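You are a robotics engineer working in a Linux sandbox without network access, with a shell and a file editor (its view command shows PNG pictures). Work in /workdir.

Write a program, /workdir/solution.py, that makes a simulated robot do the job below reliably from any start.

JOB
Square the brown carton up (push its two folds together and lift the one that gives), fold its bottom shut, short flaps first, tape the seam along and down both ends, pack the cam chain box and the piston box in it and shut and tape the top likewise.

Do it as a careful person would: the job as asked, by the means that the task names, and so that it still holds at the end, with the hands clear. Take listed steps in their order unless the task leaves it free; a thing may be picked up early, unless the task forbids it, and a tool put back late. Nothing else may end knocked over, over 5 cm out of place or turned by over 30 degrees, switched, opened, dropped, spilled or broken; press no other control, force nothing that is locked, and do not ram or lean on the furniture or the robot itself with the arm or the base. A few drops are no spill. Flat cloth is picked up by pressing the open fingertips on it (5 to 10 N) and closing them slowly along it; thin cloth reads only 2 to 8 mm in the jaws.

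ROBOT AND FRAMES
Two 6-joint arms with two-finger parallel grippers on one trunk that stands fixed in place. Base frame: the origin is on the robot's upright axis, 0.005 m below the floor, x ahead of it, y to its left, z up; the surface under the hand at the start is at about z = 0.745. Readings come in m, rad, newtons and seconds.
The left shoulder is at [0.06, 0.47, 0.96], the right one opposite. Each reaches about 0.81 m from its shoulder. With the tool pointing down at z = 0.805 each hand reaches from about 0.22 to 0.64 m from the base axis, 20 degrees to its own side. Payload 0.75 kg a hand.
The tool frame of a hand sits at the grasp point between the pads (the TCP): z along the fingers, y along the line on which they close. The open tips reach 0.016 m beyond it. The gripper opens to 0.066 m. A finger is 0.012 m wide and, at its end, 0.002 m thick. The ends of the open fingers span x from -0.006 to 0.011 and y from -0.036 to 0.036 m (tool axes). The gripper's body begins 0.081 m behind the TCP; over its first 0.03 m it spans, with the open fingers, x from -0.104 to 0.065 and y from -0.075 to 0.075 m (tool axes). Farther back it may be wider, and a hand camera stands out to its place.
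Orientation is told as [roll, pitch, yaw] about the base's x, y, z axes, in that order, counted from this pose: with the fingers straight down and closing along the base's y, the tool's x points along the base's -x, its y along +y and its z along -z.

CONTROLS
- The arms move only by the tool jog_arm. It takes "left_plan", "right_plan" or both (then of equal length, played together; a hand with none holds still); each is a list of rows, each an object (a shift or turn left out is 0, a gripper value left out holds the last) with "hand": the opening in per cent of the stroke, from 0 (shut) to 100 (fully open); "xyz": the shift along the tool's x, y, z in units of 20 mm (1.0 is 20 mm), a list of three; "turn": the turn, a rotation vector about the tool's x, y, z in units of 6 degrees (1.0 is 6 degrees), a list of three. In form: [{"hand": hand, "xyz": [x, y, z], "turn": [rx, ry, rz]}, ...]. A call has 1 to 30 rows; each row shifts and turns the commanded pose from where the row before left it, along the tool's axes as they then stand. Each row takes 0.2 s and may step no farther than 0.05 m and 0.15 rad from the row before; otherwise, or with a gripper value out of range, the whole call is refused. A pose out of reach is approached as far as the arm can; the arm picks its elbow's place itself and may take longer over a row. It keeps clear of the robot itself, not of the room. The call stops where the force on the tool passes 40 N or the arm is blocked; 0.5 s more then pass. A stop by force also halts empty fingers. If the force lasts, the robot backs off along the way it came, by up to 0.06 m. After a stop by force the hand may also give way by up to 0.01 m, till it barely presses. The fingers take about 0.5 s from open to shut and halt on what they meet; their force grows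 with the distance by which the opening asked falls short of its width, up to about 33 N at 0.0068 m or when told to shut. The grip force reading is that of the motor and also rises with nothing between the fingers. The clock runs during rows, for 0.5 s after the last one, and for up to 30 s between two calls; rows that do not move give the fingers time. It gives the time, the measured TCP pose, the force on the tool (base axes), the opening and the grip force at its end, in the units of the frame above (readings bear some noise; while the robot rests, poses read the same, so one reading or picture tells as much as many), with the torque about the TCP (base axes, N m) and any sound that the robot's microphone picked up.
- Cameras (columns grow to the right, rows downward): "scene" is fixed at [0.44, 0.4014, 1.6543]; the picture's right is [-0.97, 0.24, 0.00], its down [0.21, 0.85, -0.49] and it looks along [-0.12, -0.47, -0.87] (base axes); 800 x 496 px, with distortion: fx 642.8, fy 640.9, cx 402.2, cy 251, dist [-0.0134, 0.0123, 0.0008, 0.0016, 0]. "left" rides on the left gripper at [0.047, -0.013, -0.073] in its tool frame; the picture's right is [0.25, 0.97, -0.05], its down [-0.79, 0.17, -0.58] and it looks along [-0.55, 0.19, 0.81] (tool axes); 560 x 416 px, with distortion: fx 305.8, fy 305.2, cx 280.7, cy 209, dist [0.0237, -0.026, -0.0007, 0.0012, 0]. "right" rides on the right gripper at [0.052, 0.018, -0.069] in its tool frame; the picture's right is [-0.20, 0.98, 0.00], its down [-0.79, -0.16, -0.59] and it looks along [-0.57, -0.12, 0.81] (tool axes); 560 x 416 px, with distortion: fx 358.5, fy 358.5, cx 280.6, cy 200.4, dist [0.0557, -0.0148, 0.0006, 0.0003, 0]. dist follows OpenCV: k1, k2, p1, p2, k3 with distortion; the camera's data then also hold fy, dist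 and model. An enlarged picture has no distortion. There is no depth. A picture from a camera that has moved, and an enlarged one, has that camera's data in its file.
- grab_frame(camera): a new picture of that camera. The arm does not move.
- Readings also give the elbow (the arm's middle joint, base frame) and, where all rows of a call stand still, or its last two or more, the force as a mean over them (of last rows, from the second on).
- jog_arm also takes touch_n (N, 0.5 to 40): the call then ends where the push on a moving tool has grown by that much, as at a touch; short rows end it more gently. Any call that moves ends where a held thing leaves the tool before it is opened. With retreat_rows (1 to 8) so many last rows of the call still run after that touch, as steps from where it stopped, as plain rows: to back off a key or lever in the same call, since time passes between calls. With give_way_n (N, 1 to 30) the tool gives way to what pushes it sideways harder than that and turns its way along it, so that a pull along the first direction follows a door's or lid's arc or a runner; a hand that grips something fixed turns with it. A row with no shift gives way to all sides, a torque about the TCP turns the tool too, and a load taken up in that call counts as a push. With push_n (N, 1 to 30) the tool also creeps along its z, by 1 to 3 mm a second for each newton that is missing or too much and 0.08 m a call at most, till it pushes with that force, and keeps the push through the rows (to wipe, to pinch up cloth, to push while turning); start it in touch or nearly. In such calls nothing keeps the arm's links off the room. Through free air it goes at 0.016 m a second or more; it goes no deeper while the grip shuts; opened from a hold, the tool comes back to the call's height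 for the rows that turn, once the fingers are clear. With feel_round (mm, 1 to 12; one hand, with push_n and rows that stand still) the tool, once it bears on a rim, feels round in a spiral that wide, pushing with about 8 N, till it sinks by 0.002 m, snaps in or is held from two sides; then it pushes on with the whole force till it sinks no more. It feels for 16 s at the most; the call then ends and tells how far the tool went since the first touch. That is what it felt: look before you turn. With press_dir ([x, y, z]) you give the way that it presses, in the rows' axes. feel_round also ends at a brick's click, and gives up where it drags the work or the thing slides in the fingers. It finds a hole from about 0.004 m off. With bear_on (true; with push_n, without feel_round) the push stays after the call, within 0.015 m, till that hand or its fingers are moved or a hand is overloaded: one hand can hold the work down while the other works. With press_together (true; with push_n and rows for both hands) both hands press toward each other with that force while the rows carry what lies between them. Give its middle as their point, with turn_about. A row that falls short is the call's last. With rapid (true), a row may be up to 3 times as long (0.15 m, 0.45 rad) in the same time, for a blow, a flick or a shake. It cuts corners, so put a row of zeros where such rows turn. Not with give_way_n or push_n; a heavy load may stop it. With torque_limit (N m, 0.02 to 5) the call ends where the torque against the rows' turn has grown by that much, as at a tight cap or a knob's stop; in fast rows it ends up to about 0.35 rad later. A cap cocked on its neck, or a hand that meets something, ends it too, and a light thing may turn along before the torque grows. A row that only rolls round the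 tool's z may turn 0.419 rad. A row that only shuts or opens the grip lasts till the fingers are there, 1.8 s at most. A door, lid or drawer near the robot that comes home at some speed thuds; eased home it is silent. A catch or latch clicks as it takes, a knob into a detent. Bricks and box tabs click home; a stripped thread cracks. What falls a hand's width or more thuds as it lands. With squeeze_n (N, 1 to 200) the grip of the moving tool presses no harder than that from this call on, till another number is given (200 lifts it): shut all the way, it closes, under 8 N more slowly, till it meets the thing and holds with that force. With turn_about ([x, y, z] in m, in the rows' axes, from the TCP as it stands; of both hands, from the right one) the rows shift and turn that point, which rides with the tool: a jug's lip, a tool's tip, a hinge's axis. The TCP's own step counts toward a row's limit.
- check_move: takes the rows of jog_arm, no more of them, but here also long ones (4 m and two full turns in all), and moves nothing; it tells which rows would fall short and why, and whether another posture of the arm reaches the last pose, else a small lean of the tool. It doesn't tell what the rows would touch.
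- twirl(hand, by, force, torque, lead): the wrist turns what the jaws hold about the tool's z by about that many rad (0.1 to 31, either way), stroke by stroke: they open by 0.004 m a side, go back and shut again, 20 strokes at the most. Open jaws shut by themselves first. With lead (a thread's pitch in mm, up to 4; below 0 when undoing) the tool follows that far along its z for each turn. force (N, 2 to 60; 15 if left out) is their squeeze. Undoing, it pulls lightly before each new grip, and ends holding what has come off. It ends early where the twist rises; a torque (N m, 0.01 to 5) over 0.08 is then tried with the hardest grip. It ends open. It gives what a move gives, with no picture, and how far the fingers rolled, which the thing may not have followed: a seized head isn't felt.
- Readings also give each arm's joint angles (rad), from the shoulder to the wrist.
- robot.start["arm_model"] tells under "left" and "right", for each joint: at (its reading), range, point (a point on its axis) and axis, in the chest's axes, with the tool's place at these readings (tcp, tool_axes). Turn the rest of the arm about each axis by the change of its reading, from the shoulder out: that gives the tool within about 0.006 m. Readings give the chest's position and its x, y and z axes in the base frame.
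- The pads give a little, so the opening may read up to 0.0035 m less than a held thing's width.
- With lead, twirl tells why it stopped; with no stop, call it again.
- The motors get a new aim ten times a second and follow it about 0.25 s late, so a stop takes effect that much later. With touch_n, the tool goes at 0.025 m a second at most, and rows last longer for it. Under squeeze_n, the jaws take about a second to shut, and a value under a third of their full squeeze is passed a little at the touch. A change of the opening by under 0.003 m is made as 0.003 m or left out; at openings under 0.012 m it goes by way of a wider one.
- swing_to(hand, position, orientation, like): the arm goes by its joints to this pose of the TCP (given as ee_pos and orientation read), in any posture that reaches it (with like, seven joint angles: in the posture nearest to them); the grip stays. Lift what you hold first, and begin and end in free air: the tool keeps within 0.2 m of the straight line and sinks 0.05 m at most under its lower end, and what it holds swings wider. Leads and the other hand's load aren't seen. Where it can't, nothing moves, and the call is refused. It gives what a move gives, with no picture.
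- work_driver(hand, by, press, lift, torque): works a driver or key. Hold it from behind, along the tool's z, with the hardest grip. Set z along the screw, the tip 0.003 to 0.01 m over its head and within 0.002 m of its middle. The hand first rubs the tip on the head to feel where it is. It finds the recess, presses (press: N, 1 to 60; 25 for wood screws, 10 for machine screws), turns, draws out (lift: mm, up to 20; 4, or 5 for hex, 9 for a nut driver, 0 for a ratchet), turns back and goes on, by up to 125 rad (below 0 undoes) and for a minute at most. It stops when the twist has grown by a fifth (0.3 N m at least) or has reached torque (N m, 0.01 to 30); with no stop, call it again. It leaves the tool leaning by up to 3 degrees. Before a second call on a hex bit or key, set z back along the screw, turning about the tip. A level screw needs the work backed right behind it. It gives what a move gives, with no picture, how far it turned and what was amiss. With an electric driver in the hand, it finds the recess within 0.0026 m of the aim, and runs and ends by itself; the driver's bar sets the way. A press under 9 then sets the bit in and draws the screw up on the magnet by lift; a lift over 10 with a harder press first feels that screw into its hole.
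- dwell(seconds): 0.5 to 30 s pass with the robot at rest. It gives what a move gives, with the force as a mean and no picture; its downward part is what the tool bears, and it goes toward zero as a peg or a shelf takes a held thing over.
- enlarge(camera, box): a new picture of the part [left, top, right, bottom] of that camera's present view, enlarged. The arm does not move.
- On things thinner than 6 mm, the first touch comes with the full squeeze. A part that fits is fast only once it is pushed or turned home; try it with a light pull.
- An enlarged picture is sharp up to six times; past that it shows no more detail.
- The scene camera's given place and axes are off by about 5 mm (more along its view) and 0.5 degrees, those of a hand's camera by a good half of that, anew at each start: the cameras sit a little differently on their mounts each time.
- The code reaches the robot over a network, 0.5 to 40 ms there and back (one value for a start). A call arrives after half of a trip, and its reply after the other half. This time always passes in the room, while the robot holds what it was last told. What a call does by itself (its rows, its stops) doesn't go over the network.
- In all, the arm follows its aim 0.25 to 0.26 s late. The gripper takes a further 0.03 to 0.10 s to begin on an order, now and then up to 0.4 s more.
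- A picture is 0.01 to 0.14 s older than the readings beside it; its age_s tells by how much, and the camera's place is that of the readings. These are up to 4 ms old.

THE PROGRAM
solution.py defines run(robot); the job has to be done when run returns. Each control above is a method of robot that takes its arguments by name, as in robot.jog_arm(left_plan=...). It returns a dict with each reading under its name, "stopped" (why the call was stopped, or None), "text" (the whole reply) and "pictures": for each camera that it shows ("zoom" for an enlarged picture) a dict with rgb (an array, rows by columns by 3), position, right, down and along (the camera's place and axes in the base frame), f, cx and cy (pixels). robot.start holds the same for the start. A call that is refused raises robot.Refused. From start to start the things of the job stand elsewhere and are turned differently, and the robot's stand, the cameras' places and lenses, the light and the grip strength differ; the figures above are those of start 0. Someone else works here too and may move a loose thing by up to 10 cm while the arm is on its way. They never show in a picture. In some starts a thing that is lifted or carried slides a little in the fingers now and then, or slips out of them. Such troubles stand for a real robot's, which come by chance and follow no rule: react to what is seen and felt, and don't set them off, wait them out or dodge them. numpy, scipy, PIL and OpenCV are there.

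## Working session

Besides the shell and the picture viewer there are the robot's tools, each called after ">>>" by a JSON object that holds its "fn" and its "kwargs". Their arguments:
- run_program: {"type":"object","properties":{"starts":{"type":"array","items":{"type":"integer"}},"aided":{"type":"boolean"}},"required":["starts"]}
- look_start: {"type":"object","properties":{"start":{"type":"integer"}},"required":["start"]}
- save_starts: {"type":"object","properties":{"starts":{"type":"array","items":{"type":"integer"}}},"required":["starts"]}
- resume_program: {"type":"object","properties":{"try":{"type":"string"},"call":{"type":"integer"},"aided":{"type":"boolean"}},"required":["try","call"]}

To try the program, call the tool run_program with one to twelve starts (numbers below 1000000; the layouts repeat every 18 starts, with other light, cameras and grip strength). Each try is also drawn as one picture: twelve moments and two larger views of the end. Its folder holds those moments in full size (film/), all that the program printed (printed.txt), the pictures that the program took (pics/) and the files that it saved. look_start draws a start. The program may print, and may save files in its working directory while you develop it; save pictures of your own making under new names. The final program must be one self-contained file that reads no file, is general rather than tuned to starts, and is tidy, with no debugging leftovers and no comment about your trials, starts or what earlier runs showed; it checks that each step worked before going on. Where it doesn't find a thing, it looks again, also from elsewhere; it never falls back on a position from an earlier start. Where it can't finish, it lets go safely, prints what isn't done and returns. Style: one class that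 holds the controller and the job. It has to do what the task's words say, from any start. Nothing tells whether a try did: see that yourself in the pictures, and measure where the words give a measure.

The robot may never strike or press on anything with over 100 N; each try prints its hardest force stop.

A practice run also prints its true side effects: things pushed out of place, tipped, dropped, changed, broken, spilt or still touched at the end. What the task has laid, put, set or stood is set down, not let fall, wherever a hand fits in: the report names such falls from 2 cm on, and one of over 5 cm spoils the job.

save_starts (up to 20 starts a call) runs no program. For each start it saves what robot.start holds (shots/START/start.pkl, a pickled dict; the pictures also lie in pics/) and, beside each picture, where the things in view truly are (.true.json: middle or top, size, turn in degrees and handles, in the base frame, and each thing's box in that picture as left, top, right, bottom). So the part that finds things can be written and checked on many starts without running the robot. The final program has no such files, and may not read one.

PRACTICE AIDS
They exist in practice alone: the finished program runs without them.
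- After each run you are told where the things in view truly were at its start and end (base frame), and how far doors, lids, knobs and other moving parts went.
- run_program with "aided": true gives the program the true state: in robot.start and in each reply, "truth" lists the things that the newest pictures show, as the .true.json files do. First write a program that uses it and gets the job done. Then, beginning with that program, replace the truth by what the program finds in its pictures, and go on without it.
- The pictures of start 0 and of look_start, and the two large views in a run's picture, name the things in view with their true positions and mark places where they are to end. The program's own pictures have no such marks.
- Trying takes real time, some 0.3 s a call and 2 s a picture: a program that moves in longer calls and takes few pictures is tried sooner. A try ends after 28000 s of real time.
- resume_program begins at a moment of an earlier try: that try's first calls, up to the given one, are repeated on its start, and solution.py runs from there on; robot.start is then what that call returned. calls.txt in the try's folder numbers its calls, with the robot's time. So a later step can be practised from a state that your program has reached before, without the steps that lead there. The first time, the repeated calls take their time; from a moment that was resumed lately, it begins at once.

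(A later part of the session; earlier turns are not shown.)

```bash
cd /workdir && ls
```

```text
__pycache__
build.sh
ctl.py
dev.py
dry.py
ed.py
feas.py
final.py
fit.py
full.py
idf.py
idf2.py
job.py
kin.py
last.py
last.sh
lib.py
mont.py
parts
pics
runs
sfm.py
shots
solution.py
start0
tab.py
view
```

```bash
cd /workdir && cat parts/00_head.py parts/10_motion.py
```

```text
"""Squares up a flat carton, shuts and tapes its bottom, packs two boxes and shuts and tapes its top.

Lengths are in metres. A pose is a pair (position, rotation matrix) in the base frame. The carton's
level axes are u (along its seam, toward the robot's right) and v (across it, away from the robot).
A step that fails raises RuntimeError.
"""
import itertools

import cv2
import numpy as np
from scipy.spatial.transform import Rotation

X, Y, Z = np.eye(3)
DEG = np.pi / 180

# The robot
HANDS = ("left", "right")
SIDE = {"left": 1, "right": -1}
OTHER = {"left": "right", "right": "left"}
SHOULDER = {hand: np.array([0.06, 0.47 * SIDE[hand], 0.96]) for hand in HANDS}
JOINT_SIGN = {"left": np.array([-1, 1, 1, -1, 1, -1]), "right": np.ones(6)}
JOINT_LOW = np.array([-3.054, -1.815, 0.035, -3.054, -1.8326, -3.054])
JOINT_HIGH = np.array([3.054, 1.2217, 3.1067, 3.054, 2.199, 3.054])
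UPPER_ARM = np.array([0.0595, 0, 0.3])
FOREARM = 0.3
WRIST_TO_TCP = 0.1997
JOINT_FRICTION = np.array([3.6, 10.8, 5.9, 3.5, 4.8, 5]) * 1e-3  # rad by which an unloaded joint stops short
LOAD_FRICTION = 0.2  # the share of its load that a joint loses to friction
JOINT_SAG = np.array([0, 3.5, 1.95, 9.7, 5.7, 8.6]) * 1e-3  # rad per N m of the arm's own weight
JOINT_STIFFNESS = np.array([123, 135, 200, 30, 68, 25])  # N m per rad
TOOL_DOWN = np.diag([-1.0, 1, -1])
FINGERTIP = np.array([0.003, 0, 0.016])
DECK = (np.array([0, 0, 0.81]), np.eye(3), np.array([0.185, 0.6, 0.025]))

# The carton, measured from the middle of its walls
HALF_LENGTH, HALF_WIDTH, HALF_HEIGHT = 0.1235, 0.0885, 0.0535
LONG_WALL, SHORT_WALL, FLAP = 0.24, 0.17, 0.086
FLAP_REACH = 0.137
BENCH_X = 0.34, 0.395  # how far ahead of the robot it is shut, at least and at most
MIDDLE_HEIGHT = {"flat": 0, "lying": HALF_WIDTH, "bottom up": FLAP_REACH, "top up": HALF_HEIGHT}

# The tape gun, in its own axes: x from the handle to the nose, z up from the plate that it lies on
GUN_HALF = np.array([0.1535, 0.0625, 0.029])
GUN_GRIP = np.array([-0.048, -0.0175, -0.003])
GUN_TOE = np.array([0.146, -0.058, -0.029])
GUN_IN_TOOL = np.diag([1.0, -1, -1])
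ROLL = np.array([0.0365, 0.009, 0])
ROLLER = np.array([0.141, -0.05, 0])
ROLLER_RADIUS = 0.0125
GRIP_STIFFNESS = 25  # N m per rad by which the handle pitches in the jaws

BOXES = {"cam chain box": np.array([0.106, 0.05, 0.027]), "piston box": np.array([0.072, 0.052, 0.05])}


# ---------------------------------------------------------------------------------- geometry
def vec(*values):
    return np.array(values, float)


def norm(a):
    return np.linalg.norm(a, axis=-1)


def unit(a):
    return a / np.linalg.norm(a, axis=-1, keepdims=True)


def rot(vector):
    """The rotation matrix of a rotation vector."""
    return cv2.Rodrigues(np.asarray(vector, float))[0]


def rotvec(matrix):
    return Rotation.from_matrix(matrix).as_rotvec()


def wrap(angle):
    return (angle + np.pi) % (2 * np.pi) - np.pi


def level(a):
    return a * vec(1, 1, 0)


def heading(a):
    return np.arctan2(a[1], a[0])


def toward(a, b, degrees):
    """The direction a, turned by so many degrees toward the direction b at right angles to it."""
    return a * np.cos(degrees * DEG) + b * np.sin(degrees * DEG)


def frame(z, x):
    """The rotation with this z axis whose x axis is nearest to x."""
    z = unit(z)
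    y = unit(np.cross(z, x))
    return np.column_stack([np.cross(y, z), y, z])


def tip_at(point, rotation):
    """The tool pose that has the fingertips at this point."""
    return point - rotation @ FINGERTIP, rotation


def shifted(pose, shift):
    return pose[0] + shift, pose[1]


def between(a, b, count):
    """So many evenly spaced poses after a, the last one being b."""
    turn = rotvec(b[1] @ a[1].T)
    return [(a[0] + (b[0] - a[0]) * t, rot(turn * t) @ a[1]) for t in np.arange(1, count + 1) / count]


def steps_between(a, b, step, turn):
    return int(max(norm(b[0] - a[0]) / step, norm(rotvec(b[1] @ a[1].T)) / turn) - 1e-6) + 1


def block_distance(balls, block):
    """How far each ball (x, y, z, radius) is from a block (middle, rotation, half sizes)."""
    middle, rotation, half = block
    out = abs((balls[:, :3] - middle) @ rotation) - half
    return norm(np.maximum(out, 0)) + np.minimum(out.max(1), 0) - balls[:, 3]


# ---------------------------------------------------------------------------------- arm model
def chain(hand, q):
    """The tool's pose, and a point and the axis of every joint."""
    turn = rot(Z * q[0])
    upper = turn @ rot(Y * q[1])
    elbow = SHOULDER[hand] + upper @ UPPER_ARM
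    fore = upper @ rot(Y * q[2])
    wrist = elbow + FOREARM * fore[:, 2]
    rolled = fore @ rot(Z * q[3])
    tool = rolled @ rot(Y * q[4]) @ rot(Z * q[5])
    points = np.array([SHOULDER[hand], SHOULDER[hand], elbow, wrist, wrist, wrist])
    axes = np.array([Z, turn[:, 1], turn[:, 1], fore[:, 2], rolled[:, 1], tool[:, 2]])
    return (wrist + WRIST_TO_TCP * tool[:, 2], tool), points, axes


def forward(hand, q):
    return chain(hand, q)[0]


def jacobian(hand, q):
    (tcp, _), points, axes = chain(hand, q)
    return np.hstack([np.cross(axes, tcp - points), axes]).T


def inverse(hand, pose):
    """The joint angles that give this pose with the elbow up: one set for each way of the wrist."""
    wrist = pose[0] - WRIST_TO_TCP * pose[1][:, 2] - SHOULDER[hand]
    upper, crook = norm(UPPER_ARM), np.arctan2(UPPER_ARM[0], UPPER_ARM[2])
    cosine = (wrist @ wrist - upper ** 2 - FOREARM ** 2) / (2 * upper * FOREARM)
    if abs(cosine) > 0.99:
        return []
    bend = np.arccos(cosine)
    q1, q3 = heading(wrist), bend + crook
    q2 = np.arctan2(norm(wrist[:2]), wrist[2]) - np.arctan2(FOREARM * np.sin(bend), upper + FOREARM * cosine) - crook
    rest = (rot(Z * q1) @ rot(Y * (q2 + q3))).T @ pose[1]
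    q4, q5, q6 = heading(rest[:, 2]), np.arccos(np.clip(rest[2, 2], -1, 1)), np.arctan2(rest[2, 1], -rest[2, 0])
    return [vec(q1, q2, q3, q4, q5, q6), vec(q1, q2, q3, wrap(q4 + np.pi), -q5, wrap(q6 + np.pi))]


def weight_torque(hand, q):
    """The torque that the arm's own weight puts on each joint."""
    (_, tool), points, axes = chain(hand, q)
    shoulder, elbow, wrist = points[1:4]
    masses = vec(0, 0.8, 0.32, 0.41, 0.115, 0.6)
    places = np.array([shoulder, shoulder + 0.69 * (elbow - shoulder), elbow + 0.35 * (wrist - elbow),
                       elbow + 0.84 * (wrist - elbow), wrist + 0.047 * tool[:, 2], wrist + tool @ vec(-0.025, 0, 0.11)])
    moments = np.array([masses[j:] @ (places[j:] - points[j]) for j in range(6)])
    return (axes * np.cross(moments, -9.81 * Z)).sum(1)


def gripper_balls(opening):
    """Balls (x, y, z, radius) in the tool's axes that cover the gripper and its cameras."""
    finger = [(-0.001, 0.001, 0.014, 0.002), (0.007, 0.001, 0.014, 0.002), (-0.003, 0.002, 0.003, 0.005),
              (0.007, 0.002, 0.003, 0.005), (-0.007, 0.004, -0.012, 0.007), (0.008, 0.004, -0.012, 0.007),
              (-0.013, 0.006, -0.03, 0.009), (0.011, 0.006, -0.03, 0.009), (-0.019, 0.009, -0.052, 0.012),
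              (0.017, 0.009, -0.052, 0.012), (0, 0.009, -0.07, 0.02)]
    balls = [(x, side * (opening / 2 + y), z, r) for side in (-1, 1) for x, y, z, r in finger]
    balls += [(x, y, -0.096, 0.016) for x in (-0.008, 0.008) for y in np.linspace(-0.062, 0.062, 7)]
    balls += [(-0.02, 0, -0.108, 0.031), (-0.094, 0, -0.112, 0.031), (-0.06, 0, -0.125, 0.016),
              (0.05, -0.012, -0.071, 0.016), (0.05, 0.012, -0.071, 0.016), (0, 0, -0.15, 0.032), (0, 0, -0.2, 0.04)]
    return np.array(balls)


class CartonPacker:
    """The controller of both arms, their cameras, and the job."""

    def __init__(self, robot):
        self.robot = robot
        self.reply = robot.start
        self.sounds = ""
        self.offset = {hand: np.zeros(6) for hand in HANDS}  # true joint angles less their readings
        self.goal = {hand: self.joints(hand) for hand in HANDS}  # where the joints are meant to be
        self.trend = {hand: np.zeros(6) for hand in HANDS}  # which way each joint last went
        self.command = {hand: self.read_pose(hand) for hand in HANDS}
        self.load = {hand: (0, np.zeros(3)) for hand in HANDS}  # mass held and its place in the tool's axes
        self.held = {hand: np.zeros((0, 4)) for hand in HANDS}  # balls that cover what is held
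        self.blocks = {"deck": DECK}  # what the arms keep clear of
        self.random = np.random.default_rng(0)
        self.table = None  # its height
        self.bench_x = None  # how far ahead of the robot the carton is worked on
        self.middle = self.u = self.v = self.posture = None  # the carton
        self.shut = set()  # the postures in which it shows a shut side
        self.gun_home = self.gun_way = self.gun_in_hand = self.handle_width = None
        self.gun_pitch = 0  # by how much the handle has pried the jaws open

    # ------------------------------------------------------------------------------ readings
    def take_reply(self, reply):
        self.reply = reply
        self.sounds += " ".join(line for line in reply["text"].splitlines() if "heard" in line)

    def read_pose(self, hand):
        rotation = Rotation.from_euler("xyz", self.reply[hand + "_orientation"]).as_matrix() @ TOOL_DOWN
        return np.array(self.reply[hand + "_ee_pos"]), rotation

    def joints(self, hand):
        """The true joint angles; their rounded readings are refined by the finer reading of the pose."""
        q = np.delete(self.reply[hand + "_joint angles"], 2) * JOINT_SIGN[hand]
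        read, model, slope = self.read_pose(hand), forward(hand, q), jacobian(hand, q)
        error = np.r_[read[0] - model[0], rotvec(read[1] @ model[1].T)]
        return q + np.linalg.solve(slope.T @ slope + 1e-3 * np.eye(6), slope.T @ error) + self.offset[hand]

    def pose(self, hand):
        return forward(hand, self.joints(hand))

    def aim(self, hand):
        return forward(hand, self.goal[hand])

    def tip(self, hand):
        position, rotation = self.pose(hand)
        return position + rotation @ FINGERTIP

    def lag(self, hand):
        """How far the hand is held off its aim."""
        return self.pose(hand)[0] - self.aim(hand)[0]

    def force(self, hand):
        return norm(self.reply[hand + "_wrist_force"])

    def opening(self, hand):
        return self.reply[hand + "_opening"]

    # ------------------------------------------------------------------------------ motion
    def order(self, hand, q):
        """The joint angles to ask for so that the arm comes to rest at q in spite of friction and weight."""
        self.trend[hand] = np.clip(self.trend[hand] + (q - self.goal[hand]) / 0.001, -1, 1)
        self.goal[hand] = q
        mass, place = self.load[hand]
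        weight = -9.81 * mass * Z
        own = weight_torque(hand, q)
        carried = jacobian(hand, q).T @ np.r_[weight, np.cross(forward(hand, q)[1] @ place, weight)]
        friction = JOINT_FRICTION + LOAD_FRICTION * abs(own + carried) / JOINT_STIFFNESS
        return q - self.offset[hand] + friction * self.trend[hand] - JOINT_SAG * own - carried / JOINT_STIFFNESS

    def swing(self, hand, q):
        """Goes to q by the joints. This also fixes the commanded pose that later rows count from."""
        before = self.goal[hand]
        asked = self.order(hand, q)
        position, rotation = forward(hand, asked)
        try:
            reply = self.robot.swing_to(
                hand=hand, position=position.tolist(), like=np.insert(asked * JOINT_SIGN[hand], 2, 0).tolist(),
                orientation=Rotation.from_matrix(rotation @ TOOL_DOWN).as_euler("xyz").tolist())
        except self.robot.Refused:
            self.goal[hand] = before
            return False
        self.command[hand] = position, rotation
        self.take_reply(reply)
        return not reply["stopped"]

    def anchor(self, hands=HANDS):
        """Makes the place where the hands are their aim."""
        for hand in hands:
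            self.goal[hand], self.trend[hand] = self.joints(hand), np.zeros(6)
            self.command[hand] = self.read_pose(hand)
            self.swing(hand, self.goal[hand])

    def play(self, paths, grip=None):
        """Runs the hands together along equally long lists of joint angles."""
        rows = {hand: [] for hand in paths}
        for stage in zip(*paths.values()):
            targets = {hand: forward(hand, self.order(hand, q)) for hand, q in zip(paths, stage)}
            count = max(steps_between(self.command[hand], targets[hand], 0.048, 0.145) for hand in paths)
            for hand in paths:
                for position, rotation in between(self.command[hand], targets[hand], count):
                    last, axes = self.command[hand]
                    rows[hand].append({"xyz": (axes.T @ (position - last) / 0.02).tolist(),
                                       "turn": (rotvec(axes.T @ rotation) / (6 * DEG)).tolist()})
                    self.command[hand] = position, rotation
        if grip is not None:
            for plan in rows.values():
                plan[0]["hand"] = grip
        for first in range(0, max(map(len, rows.values())), 30):
            self.take_reply(self.robot.jog_arm(**{hand + "_plan": rows[hand][first:first + 30] for hand in paths}))
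            reason = self.reply["stopped"]
            if reason:
                self.anchor()
                raise RuntimeError(f"a move was stopped ({reason})")

    def postures(self, hand, pose):
        """The sets of joint angles within the joints' ranges that give this pose."""
        low, high = JOINT_LOW + self.offset[hand] + 0.02, JOINT_HIGH + self.offset[hand] - 0.02
        return [q for q in inverse(hand, pose) if (q > low).all() and (q < high).all()]

    def follow(self, hand, q, poses):
        """The joint angles that lead from q through closely spaced poses, or None if there are none."""
        path = []
        for pose in poses:
            near = [option for option in self.postures(hand, pose) if abs(option - q).max() < 0.8]
            if not near:
                return None
            q = near[0]
            path.append(q)
        return path

    def entries(self, hand, way):
        """The postures at the first of these poses from which the hand can go on through all of them."""
        poses = [pose for a, b in zip(way, way[1:]) for pose in between(a, b, steps_between(a, b, 0.02, 0.1))]
        return [q for q in self.postures(hand, way[0]) if self.follow(hand, q, poses) is not None]

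    def move(self, ways, step=0.02, turn=0.1, grip=None):
        """Moves one hand or both along straight lines through equally long lists of poses."""
        poses = {hand: [self.aim(hand)] for hand in ways}
        for stage in zip(*ways.values()):
            count = max(steps_between(poses[hand][-1], pose, step, turn) for hand, pose in zip(ways, stage))
            for hand, pose in zip(ways, stage):
                poses[hand] += between(poses[hand][-1], pose, count)
        paths = {hand: self.follow(hand, self.goal[hand], poses[hand][1:]) for hand in ways}
        if any(path is None for path in paths.values()):
            raise RuntimeError("a move leads out of reach")
        self.play(paths, grip)

    def move_to(self, hand, *poses, **how):
        self.move({hand: poses}, **how)

    def move_by(self, hand, shift, **how):
        self.move_to(hand, shifted(self.aim(hand), shift), **how)

    def press_down(self, hands, lag, most=0.025):
        """Lowers the hands till each is held so far above its aim by what it rests on."""
        for _ in range(int(most / 0.002)):
            free = [hand for hand in hands if self.lag(hand)[2] < lag]
            if not free:
                return
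            self.move({hand: [shifted(self.aim(hand), -0.002 * Z)] for hand in free})
        raise RuntimeError("there is nothing under the fingers")

    def grip(self, hand, percent, squeeze=200):
        self.take_reply(self.robot.jog_arm(**{hand + "_plan": [{"hand": percent}] + [{}] * 5}, squeeze_n=squeeze))

    def dwell(self, seconds):
        self.take_reply(self.robot.dwell(seconds=seconds))

    # ------------------------------------------------------------------------------ paths through free air
    def arm_balls(self, hand, q):
        """Balls that cover what is held, the gripper and, in the last seven, the forearm."""
        (position, rotation), points, _ = chain(hand, q)
        tool = np.vstack([self.held[hand], gripper_balls(self.opening(hand))])
        forearm = points[2] + np.outer(np.linspace(0, 0.85, 7), points[3] - points[2])
        return np.vstack([np.c_[position + tool[:, :3] @ rotation.T, tool[:, 3]], np.c_[forearm, np.full(7, 0.04)]])

    def clearances(self, hand, q, other_arm):
        """The arm's distance from each block, from the other arm and from its own column and forearm."""
        balls = self.arm_balls(hand, q)
        tool = balls[:-7]
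        gaps = [block_distance(balls, block).min() for block in self.blocks.values()]
        for mine, theirs in ((balls, other_arm), (tool[:-2], balls[-7:-1])):
            gaps.append((norm(mine[:, None, :3] - theirs[:, :3]) - mine[:, None, 3] - theirs[:, 3]).min())
        gaps.append((norm(level(tool[:, :3] - SHOULDER[hand])) - tool[:, 3]).min() - 0.07)
        return np.array(gaps)

    def plan(self, hand, end, margin=0.025):
        """Joint angles between which straight moves lead to the end without touching anything, or None."""
        start, other_arm = self.goal[hand], self.arm_balls(OTHER[hand], self.goal[OTHER[hand]])
        needed = np.minimum(self.clearances(hand, start, other_arm), self.clearances(hand, end, other_arm))
        needed = np.minimum(needed - 0.003, margin)

        def free(q):
            return (self.clearances(hand, q, other_arm) >= needed).all()

        def linked(a, b):
            shares = self.random.permutation(np.linspace(0, 1, int(abs(b - a).max() / 0.05) + 2))
            return all(free(a + (b - a) * share) for share in shares)

        def raised(q, spread):
            q = q - vec(0, 0.3, 0.1, 0, 0, 0) * self.random.uniform(0, 2) + self.random.normal(0, spread, 6)
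            return np.clip(q, JOINT_LOW + vec(0.2, 0.2, 0.5, 0.2, 0.2, 0.2), JOINT_HIGH - 0.2)

        if linked(start, end):
            return [end]
        for spread in np.linspace(0.05, 0.8, 400):
            a, b = raised(start, spread), raised(end, spread)
            if free(a) and free(b) and linked(start, a) and linked(b, end) and linked(a, b):
                return [a, end] if linked(a, end) else [b, end] if linked(start, b) else [a, b, end]
        return None

    def travel(self, hand, way, grip=None, wrist=0):
        """Goes through free air to the first pose of a way; wrist, if given, is the sign of the wrist's bend."""
        options = [q for q in self.entries(hand, way) if q[4] * wrist >= 0]
        options.sort(key=lambda q: abs(q - self.goal[hand]).sum() + 0.3 * abs(q[3:]).sum())
        corners = next(filter(None, (self.plan(hand, q) for q in options)), None)
        if corners is None:
            raise RuntimeError(f"the {hand} hand has no way to {way[0][0].round(2)}")
        path = [self.goal[hand]]
        for corner in corners:
            for q in np.linspace(path[-1], corner, int(abs(corner - path[-1]).max()) + 2)[1:]:
                if q[4] * path[-1][4] < 0 or min(abs(q[4]), abs(path[-1][4])) < 0.2:  # rows can't cross a straight wrist
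                    self.play({hand: path[1:]})
                    self.swing(hand, q)
                    path = [self.goal[hand]]
                change = abs(q - path[-1])
                path += list(np.linspace(path[-1], q, int(np.ceil(max(change[:3].sum() / 0.09, change[3:].sum() / 0.13))) + 1)[1:])
        self.play({hand: path[1:]})
        if abs(self.joints(hand) - self.goal[hand]).max() > 0.04 and not self.swing(hand, self.goal[hand]):
            self.anchor([hand])
            raise RuntimeError(f"the {hand} hand did not get where it should")
        if grip is not None:
            self.grip(hand, grip)
```

```bash
cd /workdir && cat parts/20_vision.py parts/30_job.py
```

```text
    def place_carton(self, middle, u, posture=None):
        """Notes where the carton is and how much room it takes."""
        self.middle, self.u, self.v, self.posture = middle, u, np.cross(Z, u), posture or self.posture
        standing = HALF_LENGTH, HALF_WIDTH, HALF_HEIGHT if self.posture in self.shut else FLAP_REACH
        length, width, top = {"flat": (0.21, FLAP_REACH, 0.014), "lying": (HALF_LENGTH, FLAP_REACH, HALF_WIDTH)}.get(self.posture, standing)
        centre = level(middle) + self.table * Z + (SHORT_WALL / 2 * u if self.posture == "flat" else 0)
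        self.blocks["carton"] = centre, rot(Z * heading(u)), vec(length, width, middle[2] + top - self.table)

    # ------------------------------------------------------------------------------ the boxes
    def box_grasp(self, name, leans):
        """The left hand's way down to a box, leaning along it by the first of these angles that reaches, or None."""
        middle, rotation, half = self.blocks[name]
        tcp = level(middle) + (self.table + half[2] + 0.009) * Z
        outward = rotation[:, 0] * np.sign(rotation[:, 0] @ (tcp - SHOULDER["left"]))
        for lean, along in itertools.product(leans, (outward, -outward)):
            grasp = tcp, frame(toward(-Z, along, lean), -along)
            way = [shifted(grasp, -0.09 * grasp[1][:, 2]), grasp]
            if self.entries("left", way):
                return way
        return None

    def pick_box(self, name, leans):
        way = self.box_grasp(name, leans)
        self.travel("left", way, grip=100)
        self.move_to("left", way[1])
        self.grip("left", 0, squeeze=10)
        half = self.blocks.pop(name)[2]
        self.held["left"] = np.array([[x, 0, 0.009, norm(half[1:])] for x in (-0.03, 0, 0.03)])
        self.move_to("left", way[0])
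        return half

    def release_box(self):
        self.grip("left", 100)
        self.held["left"] = np.zeros((0, 4))

    def park_boxes(self):
        """Sets the boxes aside, out of the room that the carton and the hands need."""
        for name, ahead in (("piston box", 0.155), ("cam chain box", 0.07)):
            half = self.pick_box(name, (18, 30, 42))
            lean = np.arccos(-self.aim("left")[1][2, 2]) / DEG
            block = vec(self.bench_x + ahead, 0.24, self.table + half[2]), rot(-90 * DEG * Z), half
            down = block[0] + 0.009 * Z, frame(toward(-Z, -Y, lean), Y)
            self.travel("left", [shifted(down, 0.1 * Z), down])
            self.move_to("left", down, step=0.012)
            self.release_box()
            self.blocks[name] = block
            self.move_by("left", 0.1 * Z)

    def pack(self, name, lean):
        """Lays a box along one side of the carton's floor, clear of where the short flaps swing.

        The gripper's body is nearly as wide as the carton, so it stays in the middle and the hand leans.
        """
        half = self.pick_box(name, (18,))
        rotation = rot(lean * DEG * self.u) @ frame(toward(-Z, self.u, 18), -self.u)
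        height = 0.008 + (half[2] + 0.009) * np.cos(lean * DEG) + half[1] * abs(np.sin(lean * DEG))
        down = level(self.middle) + 0.0955 * (rotation[:, 2] @ self.v) * self.v + (self.table + height) * Z, rotation
        over = shifted(down, 0.205 * Z)
        self.travel("left", [over, down])
        self.move_to("left", down, step=0.01)
        self.release_box()
        self.move_to("left", over, step=0.012)

    # ------------------------------------------------------------------------------ squaring up
    def drag_flat(self):
        """Slides the flat carton under both hands' fingertips to where both can reach its folds."""
        target = vec(self.bench_x, 0.01, self.table)
        turn = wrap(-90 * DEG - heading(self.u))
        presses = {"left": -0.095 * self.u - 0.04 * self.v + 0.006 * Z, "right": 0.17 * self.u + 0.012 * Z}
        ways = {}
        for hand, press in presses.items():
            points = [self.middle + (target - self.middle) * t + rot(Z * turn * t * t) @ press for t in np.linspace(0, 1, 7)]
            points = [points[0] + 0.07 * Z, *points, points[-1] + 0.07 * Z]
            outward = unit(level(points[0] - SHOULDER[hand]))
            for lean in (15, 30, 45, 55):
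                ways[hand] = [tip_at(point, frame(toward(-Z, outward, lean), -outward)) for point in points]
                if self.entries(hand, ways[hand]):
                    break
            self.travel(hand, ways[hand], grip=0)
        self.move({hand: way[1:2] for hand, way in ways.items()}, step=0.008)
        self.press_down(HANDS, 0.004)
        deeper = {hand: self.aim(hand)[0] - ways[hand][1][0] for hand in HANDS}
        self.move({hand: [shifted(pose, deeper[hand]) for pose in ways[hand][2:]] for hand in HANDS}, step=0.008)
        self.place_carton(target, -Y, "flat")

    def open_folds(self):
        """Pushes the two folds together and lifts the right one along its arc till the walls stand upright."""
        floor, u, v = self.middle, self.u, self.v
        rotation = {hand: frame(toward(-Z, SIDE[hand] * u, 45), -v) for hand in HANDS}

        def left_fold(gap, height):
            return tip_at(floor - (LONG_WALL / 2 + gap) * u + height * Z, rotation["left"])

        def right_fold(angle, push):
            diagonal = LONG_WALL * u + SHORT_WALL * toward(u, Z, angle)
            return tip_at(floor - LONG_WALL / 2 * u + diagonal - push * unit(diagonal) + 0.005 * Z, rotation["right"])

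        beside = {"left": left_fold(0.018, 0.0035), "right": right_fold(2, -0.02)}
        self.travel("left", [shifted(beside["left"], 0.07 * Z), beside["left"]], grip=0)
        self.travel("right", [shifted(beside["right"], 0.07 * Z), beside["right"], right_fold(90, 0.01)], grip=0)
        self.move({hand: [shifted(beside[hand], 0.01 * (Z - SIDE[hand] * u))] for hand in HANDS}, step=0.01)
        self.move({"left": [beside["left"], left_fold(-0.005, 0.0035)], "right": [beside["right"], right_fold(2, 0)]}, step=0.004)
        push = 0.006
        for angle in (2, 2, 3, 4, 5, 7, 10, 14, 20, 30):  # pushes hard, but short of the arms' force stop
            self.move_to("right", right_fold(angle, push), step=0.004)
            spare = 28 - max(map(self.force, HANDS))
            push = min(push + np.clip(spare / 2000, -0.004, 0.005), np.interp(angle, (10, 30), (0.028, 0.015)))
        self.move_to("right", *[right_fold(angle, 0.01) for angle in (45, 60, 75, 90)], step=0.008)
        self.place_carton(floor + HALF_WIDTH * Z, u, "lying")

    def set_creases(self):
        """Leans the walls well past upright, so that they do not spring back flat."""
        floor, u, v = self.middle - HALF_WIDTH * Z, self.u, self.v

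        def on_top(angle, press):
            return tip_at(floor - 0.06 * u + SHORT_WALL * toward(u, Z, angle) + (0.007 - press) * Z, frame(toward(-Z, u, 37), -v))

        self.move_by("left", 0.05 * Z - 0.04 * u)
        self.travel("left", [on_top(94, -0.04), on_top(94, 0), on_top(130, 0)])
        self.move_to("left", on_top(94, 0.005), step=0.008)
        self.move_by("right", -0.06 * self.aim("right")[1][:, 2], step=0.01)
        self.move_to("left", *[on_top(angle, 0.004) for angle in (105, 115, 123, 130)], step=0.008)
        self.dwell(3)
        self.move_to("left", *[on_top(angle, 0.003) for angle in (123, 115, 105, 92)], step=0.008)
        self.move_by("left", 0.05 * Z, step=0.008)

    # ------------------------------------------------------------------------------ turning the carton
    def work_place(self):
        """Where the carton is shut, and its heading: askew, so that each hand has a side and an end to itself."""
        return vec(self.bench_x, np.interp(self.bench_x, BENCH_X, (-0.05, -0.03)), 0), np.interp(self.bench_x, BENCH_X, (-53, -48.5)) * DEG

    def turn_place(self):
        return vec(self.bench_x + 0.015, 0, 0), -90 * DEG

    def clamp_and_move(self, clamp, stations, grip):
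        """Takes the carton's ends between the hands, goes through the stations and lets go."""
        ways = {}
        for hand in ("right", "left"):
            before, after = clamp(hand, stations[0], -0.035), clamp(hand, stations[-1], -0.012)
            ways[hand] = [shifted(before, 0.03 * Z), clamp(hand, stations[0], -0.012), *[clamp(hand, station, 0.008) for station in stations],
                          after, shifted(after, 0.04 * Z - 0.025 * after[1][:, 2])]
            self.travel(hand, ways[hand], grip=grip)
        self.move({hand: way[1:3] for hand, way in ways.items()}, step=0.005)
        self.move({hand: way[3:-2] for hand, way in ways.items()}, step=0.008, turn=0.08)
        self.move({hand: way[-2:] for hand, way in ways.items()}, step=0.006)

    def shift_carton(self, place, yaw):
        """Lifts the carton just clear of the table between the fingertips and sets it at this place and heading."""

        def clamp(hand, station, press):
            share, lift = station
            axes = rot(Z * (heading(self.u) + share * wrap(yaw - heading(self.u))))
            inward, middle = SIDE[hand] * axes[:, 0], self.middle + share * level(place - self.middle)
            rotation = frame(toward(toward(inward, axes[:, 1], -25 * SIDE[hand]), -Z, 40), -Z)
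            return tip_at(middle + (0.03 + lift) * Z - inward * (HALF_LENGTH + 0.004 - press), rotation)

        self.clamp_and_move(clamp, [(0, 0), *[(share, 0.01) for share in np.linspace(0, 1, 7)], (1, 0)], grip=0)
        self.place_carton(level(place) + self.middle[2] * Z, rot(Z * yaw) @ X, self.posture)

    def quarter_turn(self, posture):
        """Rolls the carton about its length between the open hands: what faced the robot comes to face up."""
        rolls = (0, 90) if posture == "lying" else (-90, 0)  # the hands are level when the carton stands
        held = {"bottom up": vec(0, 0, 0.008), "lying": vec(0, -0.008, -0.01), "top up": vec(0, -0.025, 0.008)}[posture]
        axes, end = rot(Z * heading(self.u)), self.turn_place()[0] + (self.table + MIDDLE_HEIGHT[posture]) * Z

        def clamp(hand, station, press):
            share, lifted = station
            point = self.middle + share * (end - self.middle) + axes @ rot(-X * share * 90 * DEG) @ held
            point = level(point) + (self.table + 0.2) * Z if lifted else point
            inward, roll = SIDE[hand] * self.u, np.interp(share, (0, 1), rolls)
            dip = np.interp(point[2], (0.81, 0.9), (35, 0)) * (1 - abs(roll) / 90)
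            rotation = rot(-self.u * roll * DEG) @ frame(toward(inward, -Z, dip), -SIDE[hand] * Z)
            return tip_at(point - inward * (HALF_LENGTH + 0.006 * np.sin(dip * DEG) - press), rotation)

        self.clamp_and_move(clamp, [(0, False), *[(share, True) for share in np.linspace(0, 1, 10)], (1, False)], grip=100)
        self.place_carton(end, self.u, posture)

    # ------------------------------------------------------------------------------ flaps
    def on_flap(self, inward, hinge, angle, radius, rotation):
        """The pose with the fingertips on the outside of a flap that is folded by this angle."""
        return tip_at(self.middle + hinge + radius * toward(Z, inward, angle) + 0.003 * toward(-inward, Z, angle), rotation)

    def on_lid(self, along, across, height, rotation):
        return tip_at(self.middle + along * self.u + across * self.v + (HALF_HEIGHT + height) * Z, rotation)

    def fold_short_flaps(self):
        """Folds both at once, so that the pushes cancel, and far past level, since card springs back."""

        def push(hand, angle, radius=0.05):
            inward = SIDE[hand] * self.u
            rotation = frame(toward(inward, -Z, np.interp(angle, (0, 150), (60, 78))), -self.u)
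            return self.on_flap(inward, 0.047 * Z - 0.1215 * inward, angle, radius, rotation)

        ways = {hand: [push(hand, -30, 0.06)] + [push(hand, angle) for angle in np.linspace(0, 150, 12)] for hand in HANDS}
        for hand in HANDS:
            self.travel(hand, ways[hand], grip=100)
        self.move(ways, step=0.007)
        self.dwell(25)
        self.move({hand: way[-2:5:-1] + [shifted(way[6], 0.06 * Z - 0.03 * self.v)] for hand, way in ways.items()}, step=0.01)

    def fold_long_flaps(self):
        """Folds both at once and leaves the left hand holding them down, a finger on each."""
        u, v = self.u, self.v
        rotation = {"left": frame(0.45 * u - 0.5 * v - 0.75 * Z, -Z), "right": frame(toward(v, -Z, 38), -Z)}
        along = {"left": -0.01, "right": 0.005}
        ways = {hand: [self.on_flap(-SIDE[hand] * v, 0.05 * Z + SIDE[hand] * 0.087 * v + along[hand] * u, angle, 0.06, rotation[hand])
                       for angle in (-35, *np.linspace(-10, 91, 8))] for hand in HANDS}
        self.travel("left", ways["left"], grip=0)
        self.travel("right", ways["right"], grip=100)
        self.move(ways, step=0.007)
        self.dwell(25)
        astride = frame(toward(-Z, toward(u, -v, 25), 45), -Z)
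        self.move_to("left", *ways["left"][-2:3:-1], step=0.01)
        self.move_to("left", self.on_lid(-0.085, 0.04, 0.09, astride))
        self.move_to("left", self.on_lid(-0.085, 0.015, 0.075, astride), grip=100, step=0.005)
        self.move_to("left", self.on_lid(-0.085, 0, 0.03, astride), self.on_lid(-0.085, 0, -0.018, astride), step=0.006)
        self.move_by("right", 0.05 * Z - 0.03 * v + 0.02 * u)
        self.shut.add(self.posture)
        self.place_carton(self.middle, u)

    # ------------------------------------------------------------------------------ tape
    def gun_rotation(self, ahead, lean):
        """The hand's rotation with the gun nose down, its handle leaning so many degrees ahead."""
        return frame(np.cross(Z, ahead), toward(-Z, -ahead, lean)) @ self.gun_in_hand[1].T

    def take_gun(self):
        """Takes the gun by its handle and stands it up on its nose; lifted level it would turn in the jaws."""
        middle, axes, _ = self.blocks["gun"]
        tcp = middle + axes @ GUN_GRIP
        aside = unit(level(tcp - SHOULDER["right"])) * (8 * DEG + self.offset["right"][3])  # spares the forearm's stop
        grasp = tcp, rot(aside) @ axes @ GUN_IN_TOOL
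        inside = (rot(Y * (aside @ axes[:, 1])) @ GUN_IN_TOOL).T
        self.gun_in_hand = -inside @ GUN_GRIP, inside
        toe = inside @ (GUN_TOE - GUN_GRIP)
        pivot = level(tcp + grasp[1] @ toe) + (self.table + 0.002) * Z
        upright = pivot, self.gun_rotation(rot(Z * 130 * DEG) @ unit(level(pivot - SHOULDER["right"])), 35)
        way = [grasp] + [(pivot - rotation @ toe, rotation) for _, rotation in between(grasp, upright, 10)]
        self.travel("right", [shifted(grasp, 0.08 * Z), *way], grip=80, wrist=-1)
        self.move_to("right", grasp)
        self.grip("right", 0)
        self.gun_way = way
        self.gun_home = self.blocks.pop("gun")
        self.move_to("right", *way[1:])
        self.load["right"] = 0.26, inside @ (0.02 * X - GUN_GRIP)
        cover = [(ROLL, 0.06), (ROLLER, 0.03), (vec(0.09, -0.03, 0), 0.035), (GUN_GRIP - 0.05 * X, 0.025), (GUN_GRIP - 0.09 * X, 0.025)]
        self.held["right"] = np.array([[*inside @ (place - GUN_GRIP), radius] for place, radius in cover])
        self.move_by("right", 0.08 * Z)

    def put_gun_back(self):
        way = self.gun_way[::-1]
        self.travel("right", [shifted(way[0], 0.08 * Z), *way], wrist=-1)
        self.move_to("right", way[0], step=0.01)
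        self.load["right"], self.held["right"] = (0, np.zeros(3)), np.zeros((0, 4))
        self.move_to("right", *way[1:])
        self.grip("right", 80)
        self.gun_way, self.blocks["gun"] = None, self.gun_home
        self.move_by("right", 0.08 * Z)

    def rolling(self, along, down, facing, lean, force=0, gap=0):
        """The pose with the gun's roller pressing with this force on the carton's outline along the seam.

        The point lies so far along u from the middle and down from the lid. The surface there faces so many
        degrees from up toward -u, the way that the gun goes. The aim allows for how the arm and the grip give.
        """
        normal = toward(Z, -self.u, facing)
        roller = self.middle + along * self.u + (HALF_HEIGHT - down) * Z + (ROLLER_RADIUS + gap) * normal
        bank = 0.22 * max(facing, 0) * DEG if self.posture == "top up" else 0  # lifts the gripper clear of the deck
        rotation = rot(-bank * self.u) @ self.gun_rotation(-self.u, lean)
        lever = rotation @ (self.gun_in_hand[0] + self.gun_in_hand[1] @ ROLLER)
        wrench = force * np.r_[normal, np.cross(lever, normal)]
        give = np.zeros(6)
        for q in inverse("right", (roller - lever, rotation))[:1]:
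            slope = jacobian("right", q)
            give = slope @ (slope.T @ wrench / JOINT_STIFFNESS)
        pitch = self.gun_pitch - np.cross(lever, force * normal - 1.4 * Z) @ self.v / GRIP_STIFFNESS
        return roller - lever - give[:3], rot(pitch * rotation[:, 2] - give[3:]) @ rotation

    def pried(self):
        """The angle by which the handle has twisted the jaws open."""
        return np.interp(self.opening("right") - self.handle_width, (0.0002, 0.0009, 0.004), (0, 5.5, 15.5)) * DEG

    def lay_tape(self, start, end, facing, lean, force):
        """Rolls the tape on from one (along, down) to another.

        The tape is heard as it first sticks and with every 2 cm; where it is not, the roller presses harder.
        """

        def press():
            self.gun_pitch = self.pried() * (-1 if facing > 0 else 1)
            self.move_to("right", self.rolling(*point, facing, lean, force), step=0.004, turn=0.03)

        most, heard = force + 9, ""
        for index, point in enumerate(np.linspace(start, end, max(int(norm(np.subtract(end, start)) / 0.03), 1) + 1)):
            self.sounds = ""
            press()
            while "rip" not in self.sounds and force < most and self.pried() < 12 * DEG:
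                force += 1
                press()
            if index == 0:
                force += 1
                press()
            heard += self.sounds
            if "snap" in heard:
                raise RuntimeError("the tape tore")
        if "rip" not in heard:
            raise RuntimeError("the tape does not stick")

    def tape_seam(self):
        """Runs the tape up the far end, along the seam and down the near end, and cuts it there."""
        u, v, end, rolling = self.u, self.v, HALF_LENGTH, self.rolling
        # On the ends the gun lies as flat as the room allows: the grip can then press it hardest.
        far, near = np.interp(self.bench_x, BENCH_X, (-40, -52)), np.interp(self.middle[2], (0.78, 0.82), (63, 75))
        self.gun_pitch, self.handle_width = 0, self.opening("right")
        self.travel("right", [rolling(0.09, 0, 0, 0, gap=0.035), rolling(end, 0.04, -90, far, gap=0.012), rolling(0, 0, 0, 0),
                              rolling(-end, 0.055, 90, near, gap=0.012)], wrist=-1)
        self.find_roller()
        self.move_to("right", rolling(end, 0, -60, -30, gap=0.03), rolling(end, 0.04, -90, far, gap=0.012), step=0.012)
        self.lay_tape((end, 0.04), (end, 0.008), -90, far, 2)
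        self.move_to("right", rolling(end, 0.006, -90, far, gap=0.004), rolling(end, 0, -45, -28, gap=0.009),
                     rolling(end, 0, 0, 0, gap=0.009), step=0.008)
        self.gun_pitch = self.pried()
        self.move_to("right", rolling(end - 0.012, 0, 0, 5, gap=0.008), step=0.008)
        self.lay_tape((end - 0.012, 0), (0.01, 0), 0, 5, 5)
        beside = frame(0.4 * u - 0.55 * v - 0.75 * Z, -Z)
        self.move_by("left", 0.05 * Z)
        self.move_to("left", shifted(self.aim("left"), 0.11 * v - 0.02 * u), self.on_lid(-0.04, 0.12, 0.035, beside), grip=0)
        self.lay_tape((-0.02, 0), (-0.055, 0), 0, 8, 5)
        self.move_to("left", self.on_lid(0.04, 0.066, 0.025, beside))
        self.move_to("left", self.on_lid(0.04, 0.066, -0.018, beside), step=0.006)
        self.lay_tape((-0.085, 0), (0.011 - end, 0), 0, 10, 5)
        self.move_to("right", rolling(0.01 - end, 0, 0, 10, gap=0.006), rolling(-end, 0, 30, 30, gap=0.014),
                     rolling(-end, 0, 70, 55, gap=0.014), rolling(-end, 0.02, 90, near, gap=0.01), step=0.008)
        self.lay_tape((-end, 0.02), (-end, 0.055), 90, near, 3)
        for lean in range(52, 27, -3):
            self.gun_pitch = -self.pried()
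            self.move_to("right", rolling(-end, 0.055, 90, lean, 3), turn=0.04)
            if "snap" in self.sounds:
                break
        self.gun_pitch = 0
        self.move_to("right", rolling(-end, 0.055, 90, lean, gap=0.025), rolling(-end, 0, 70, 30, gap=0.06), step=0.008)
        self.move_by("left", 0.05 * Z)
```

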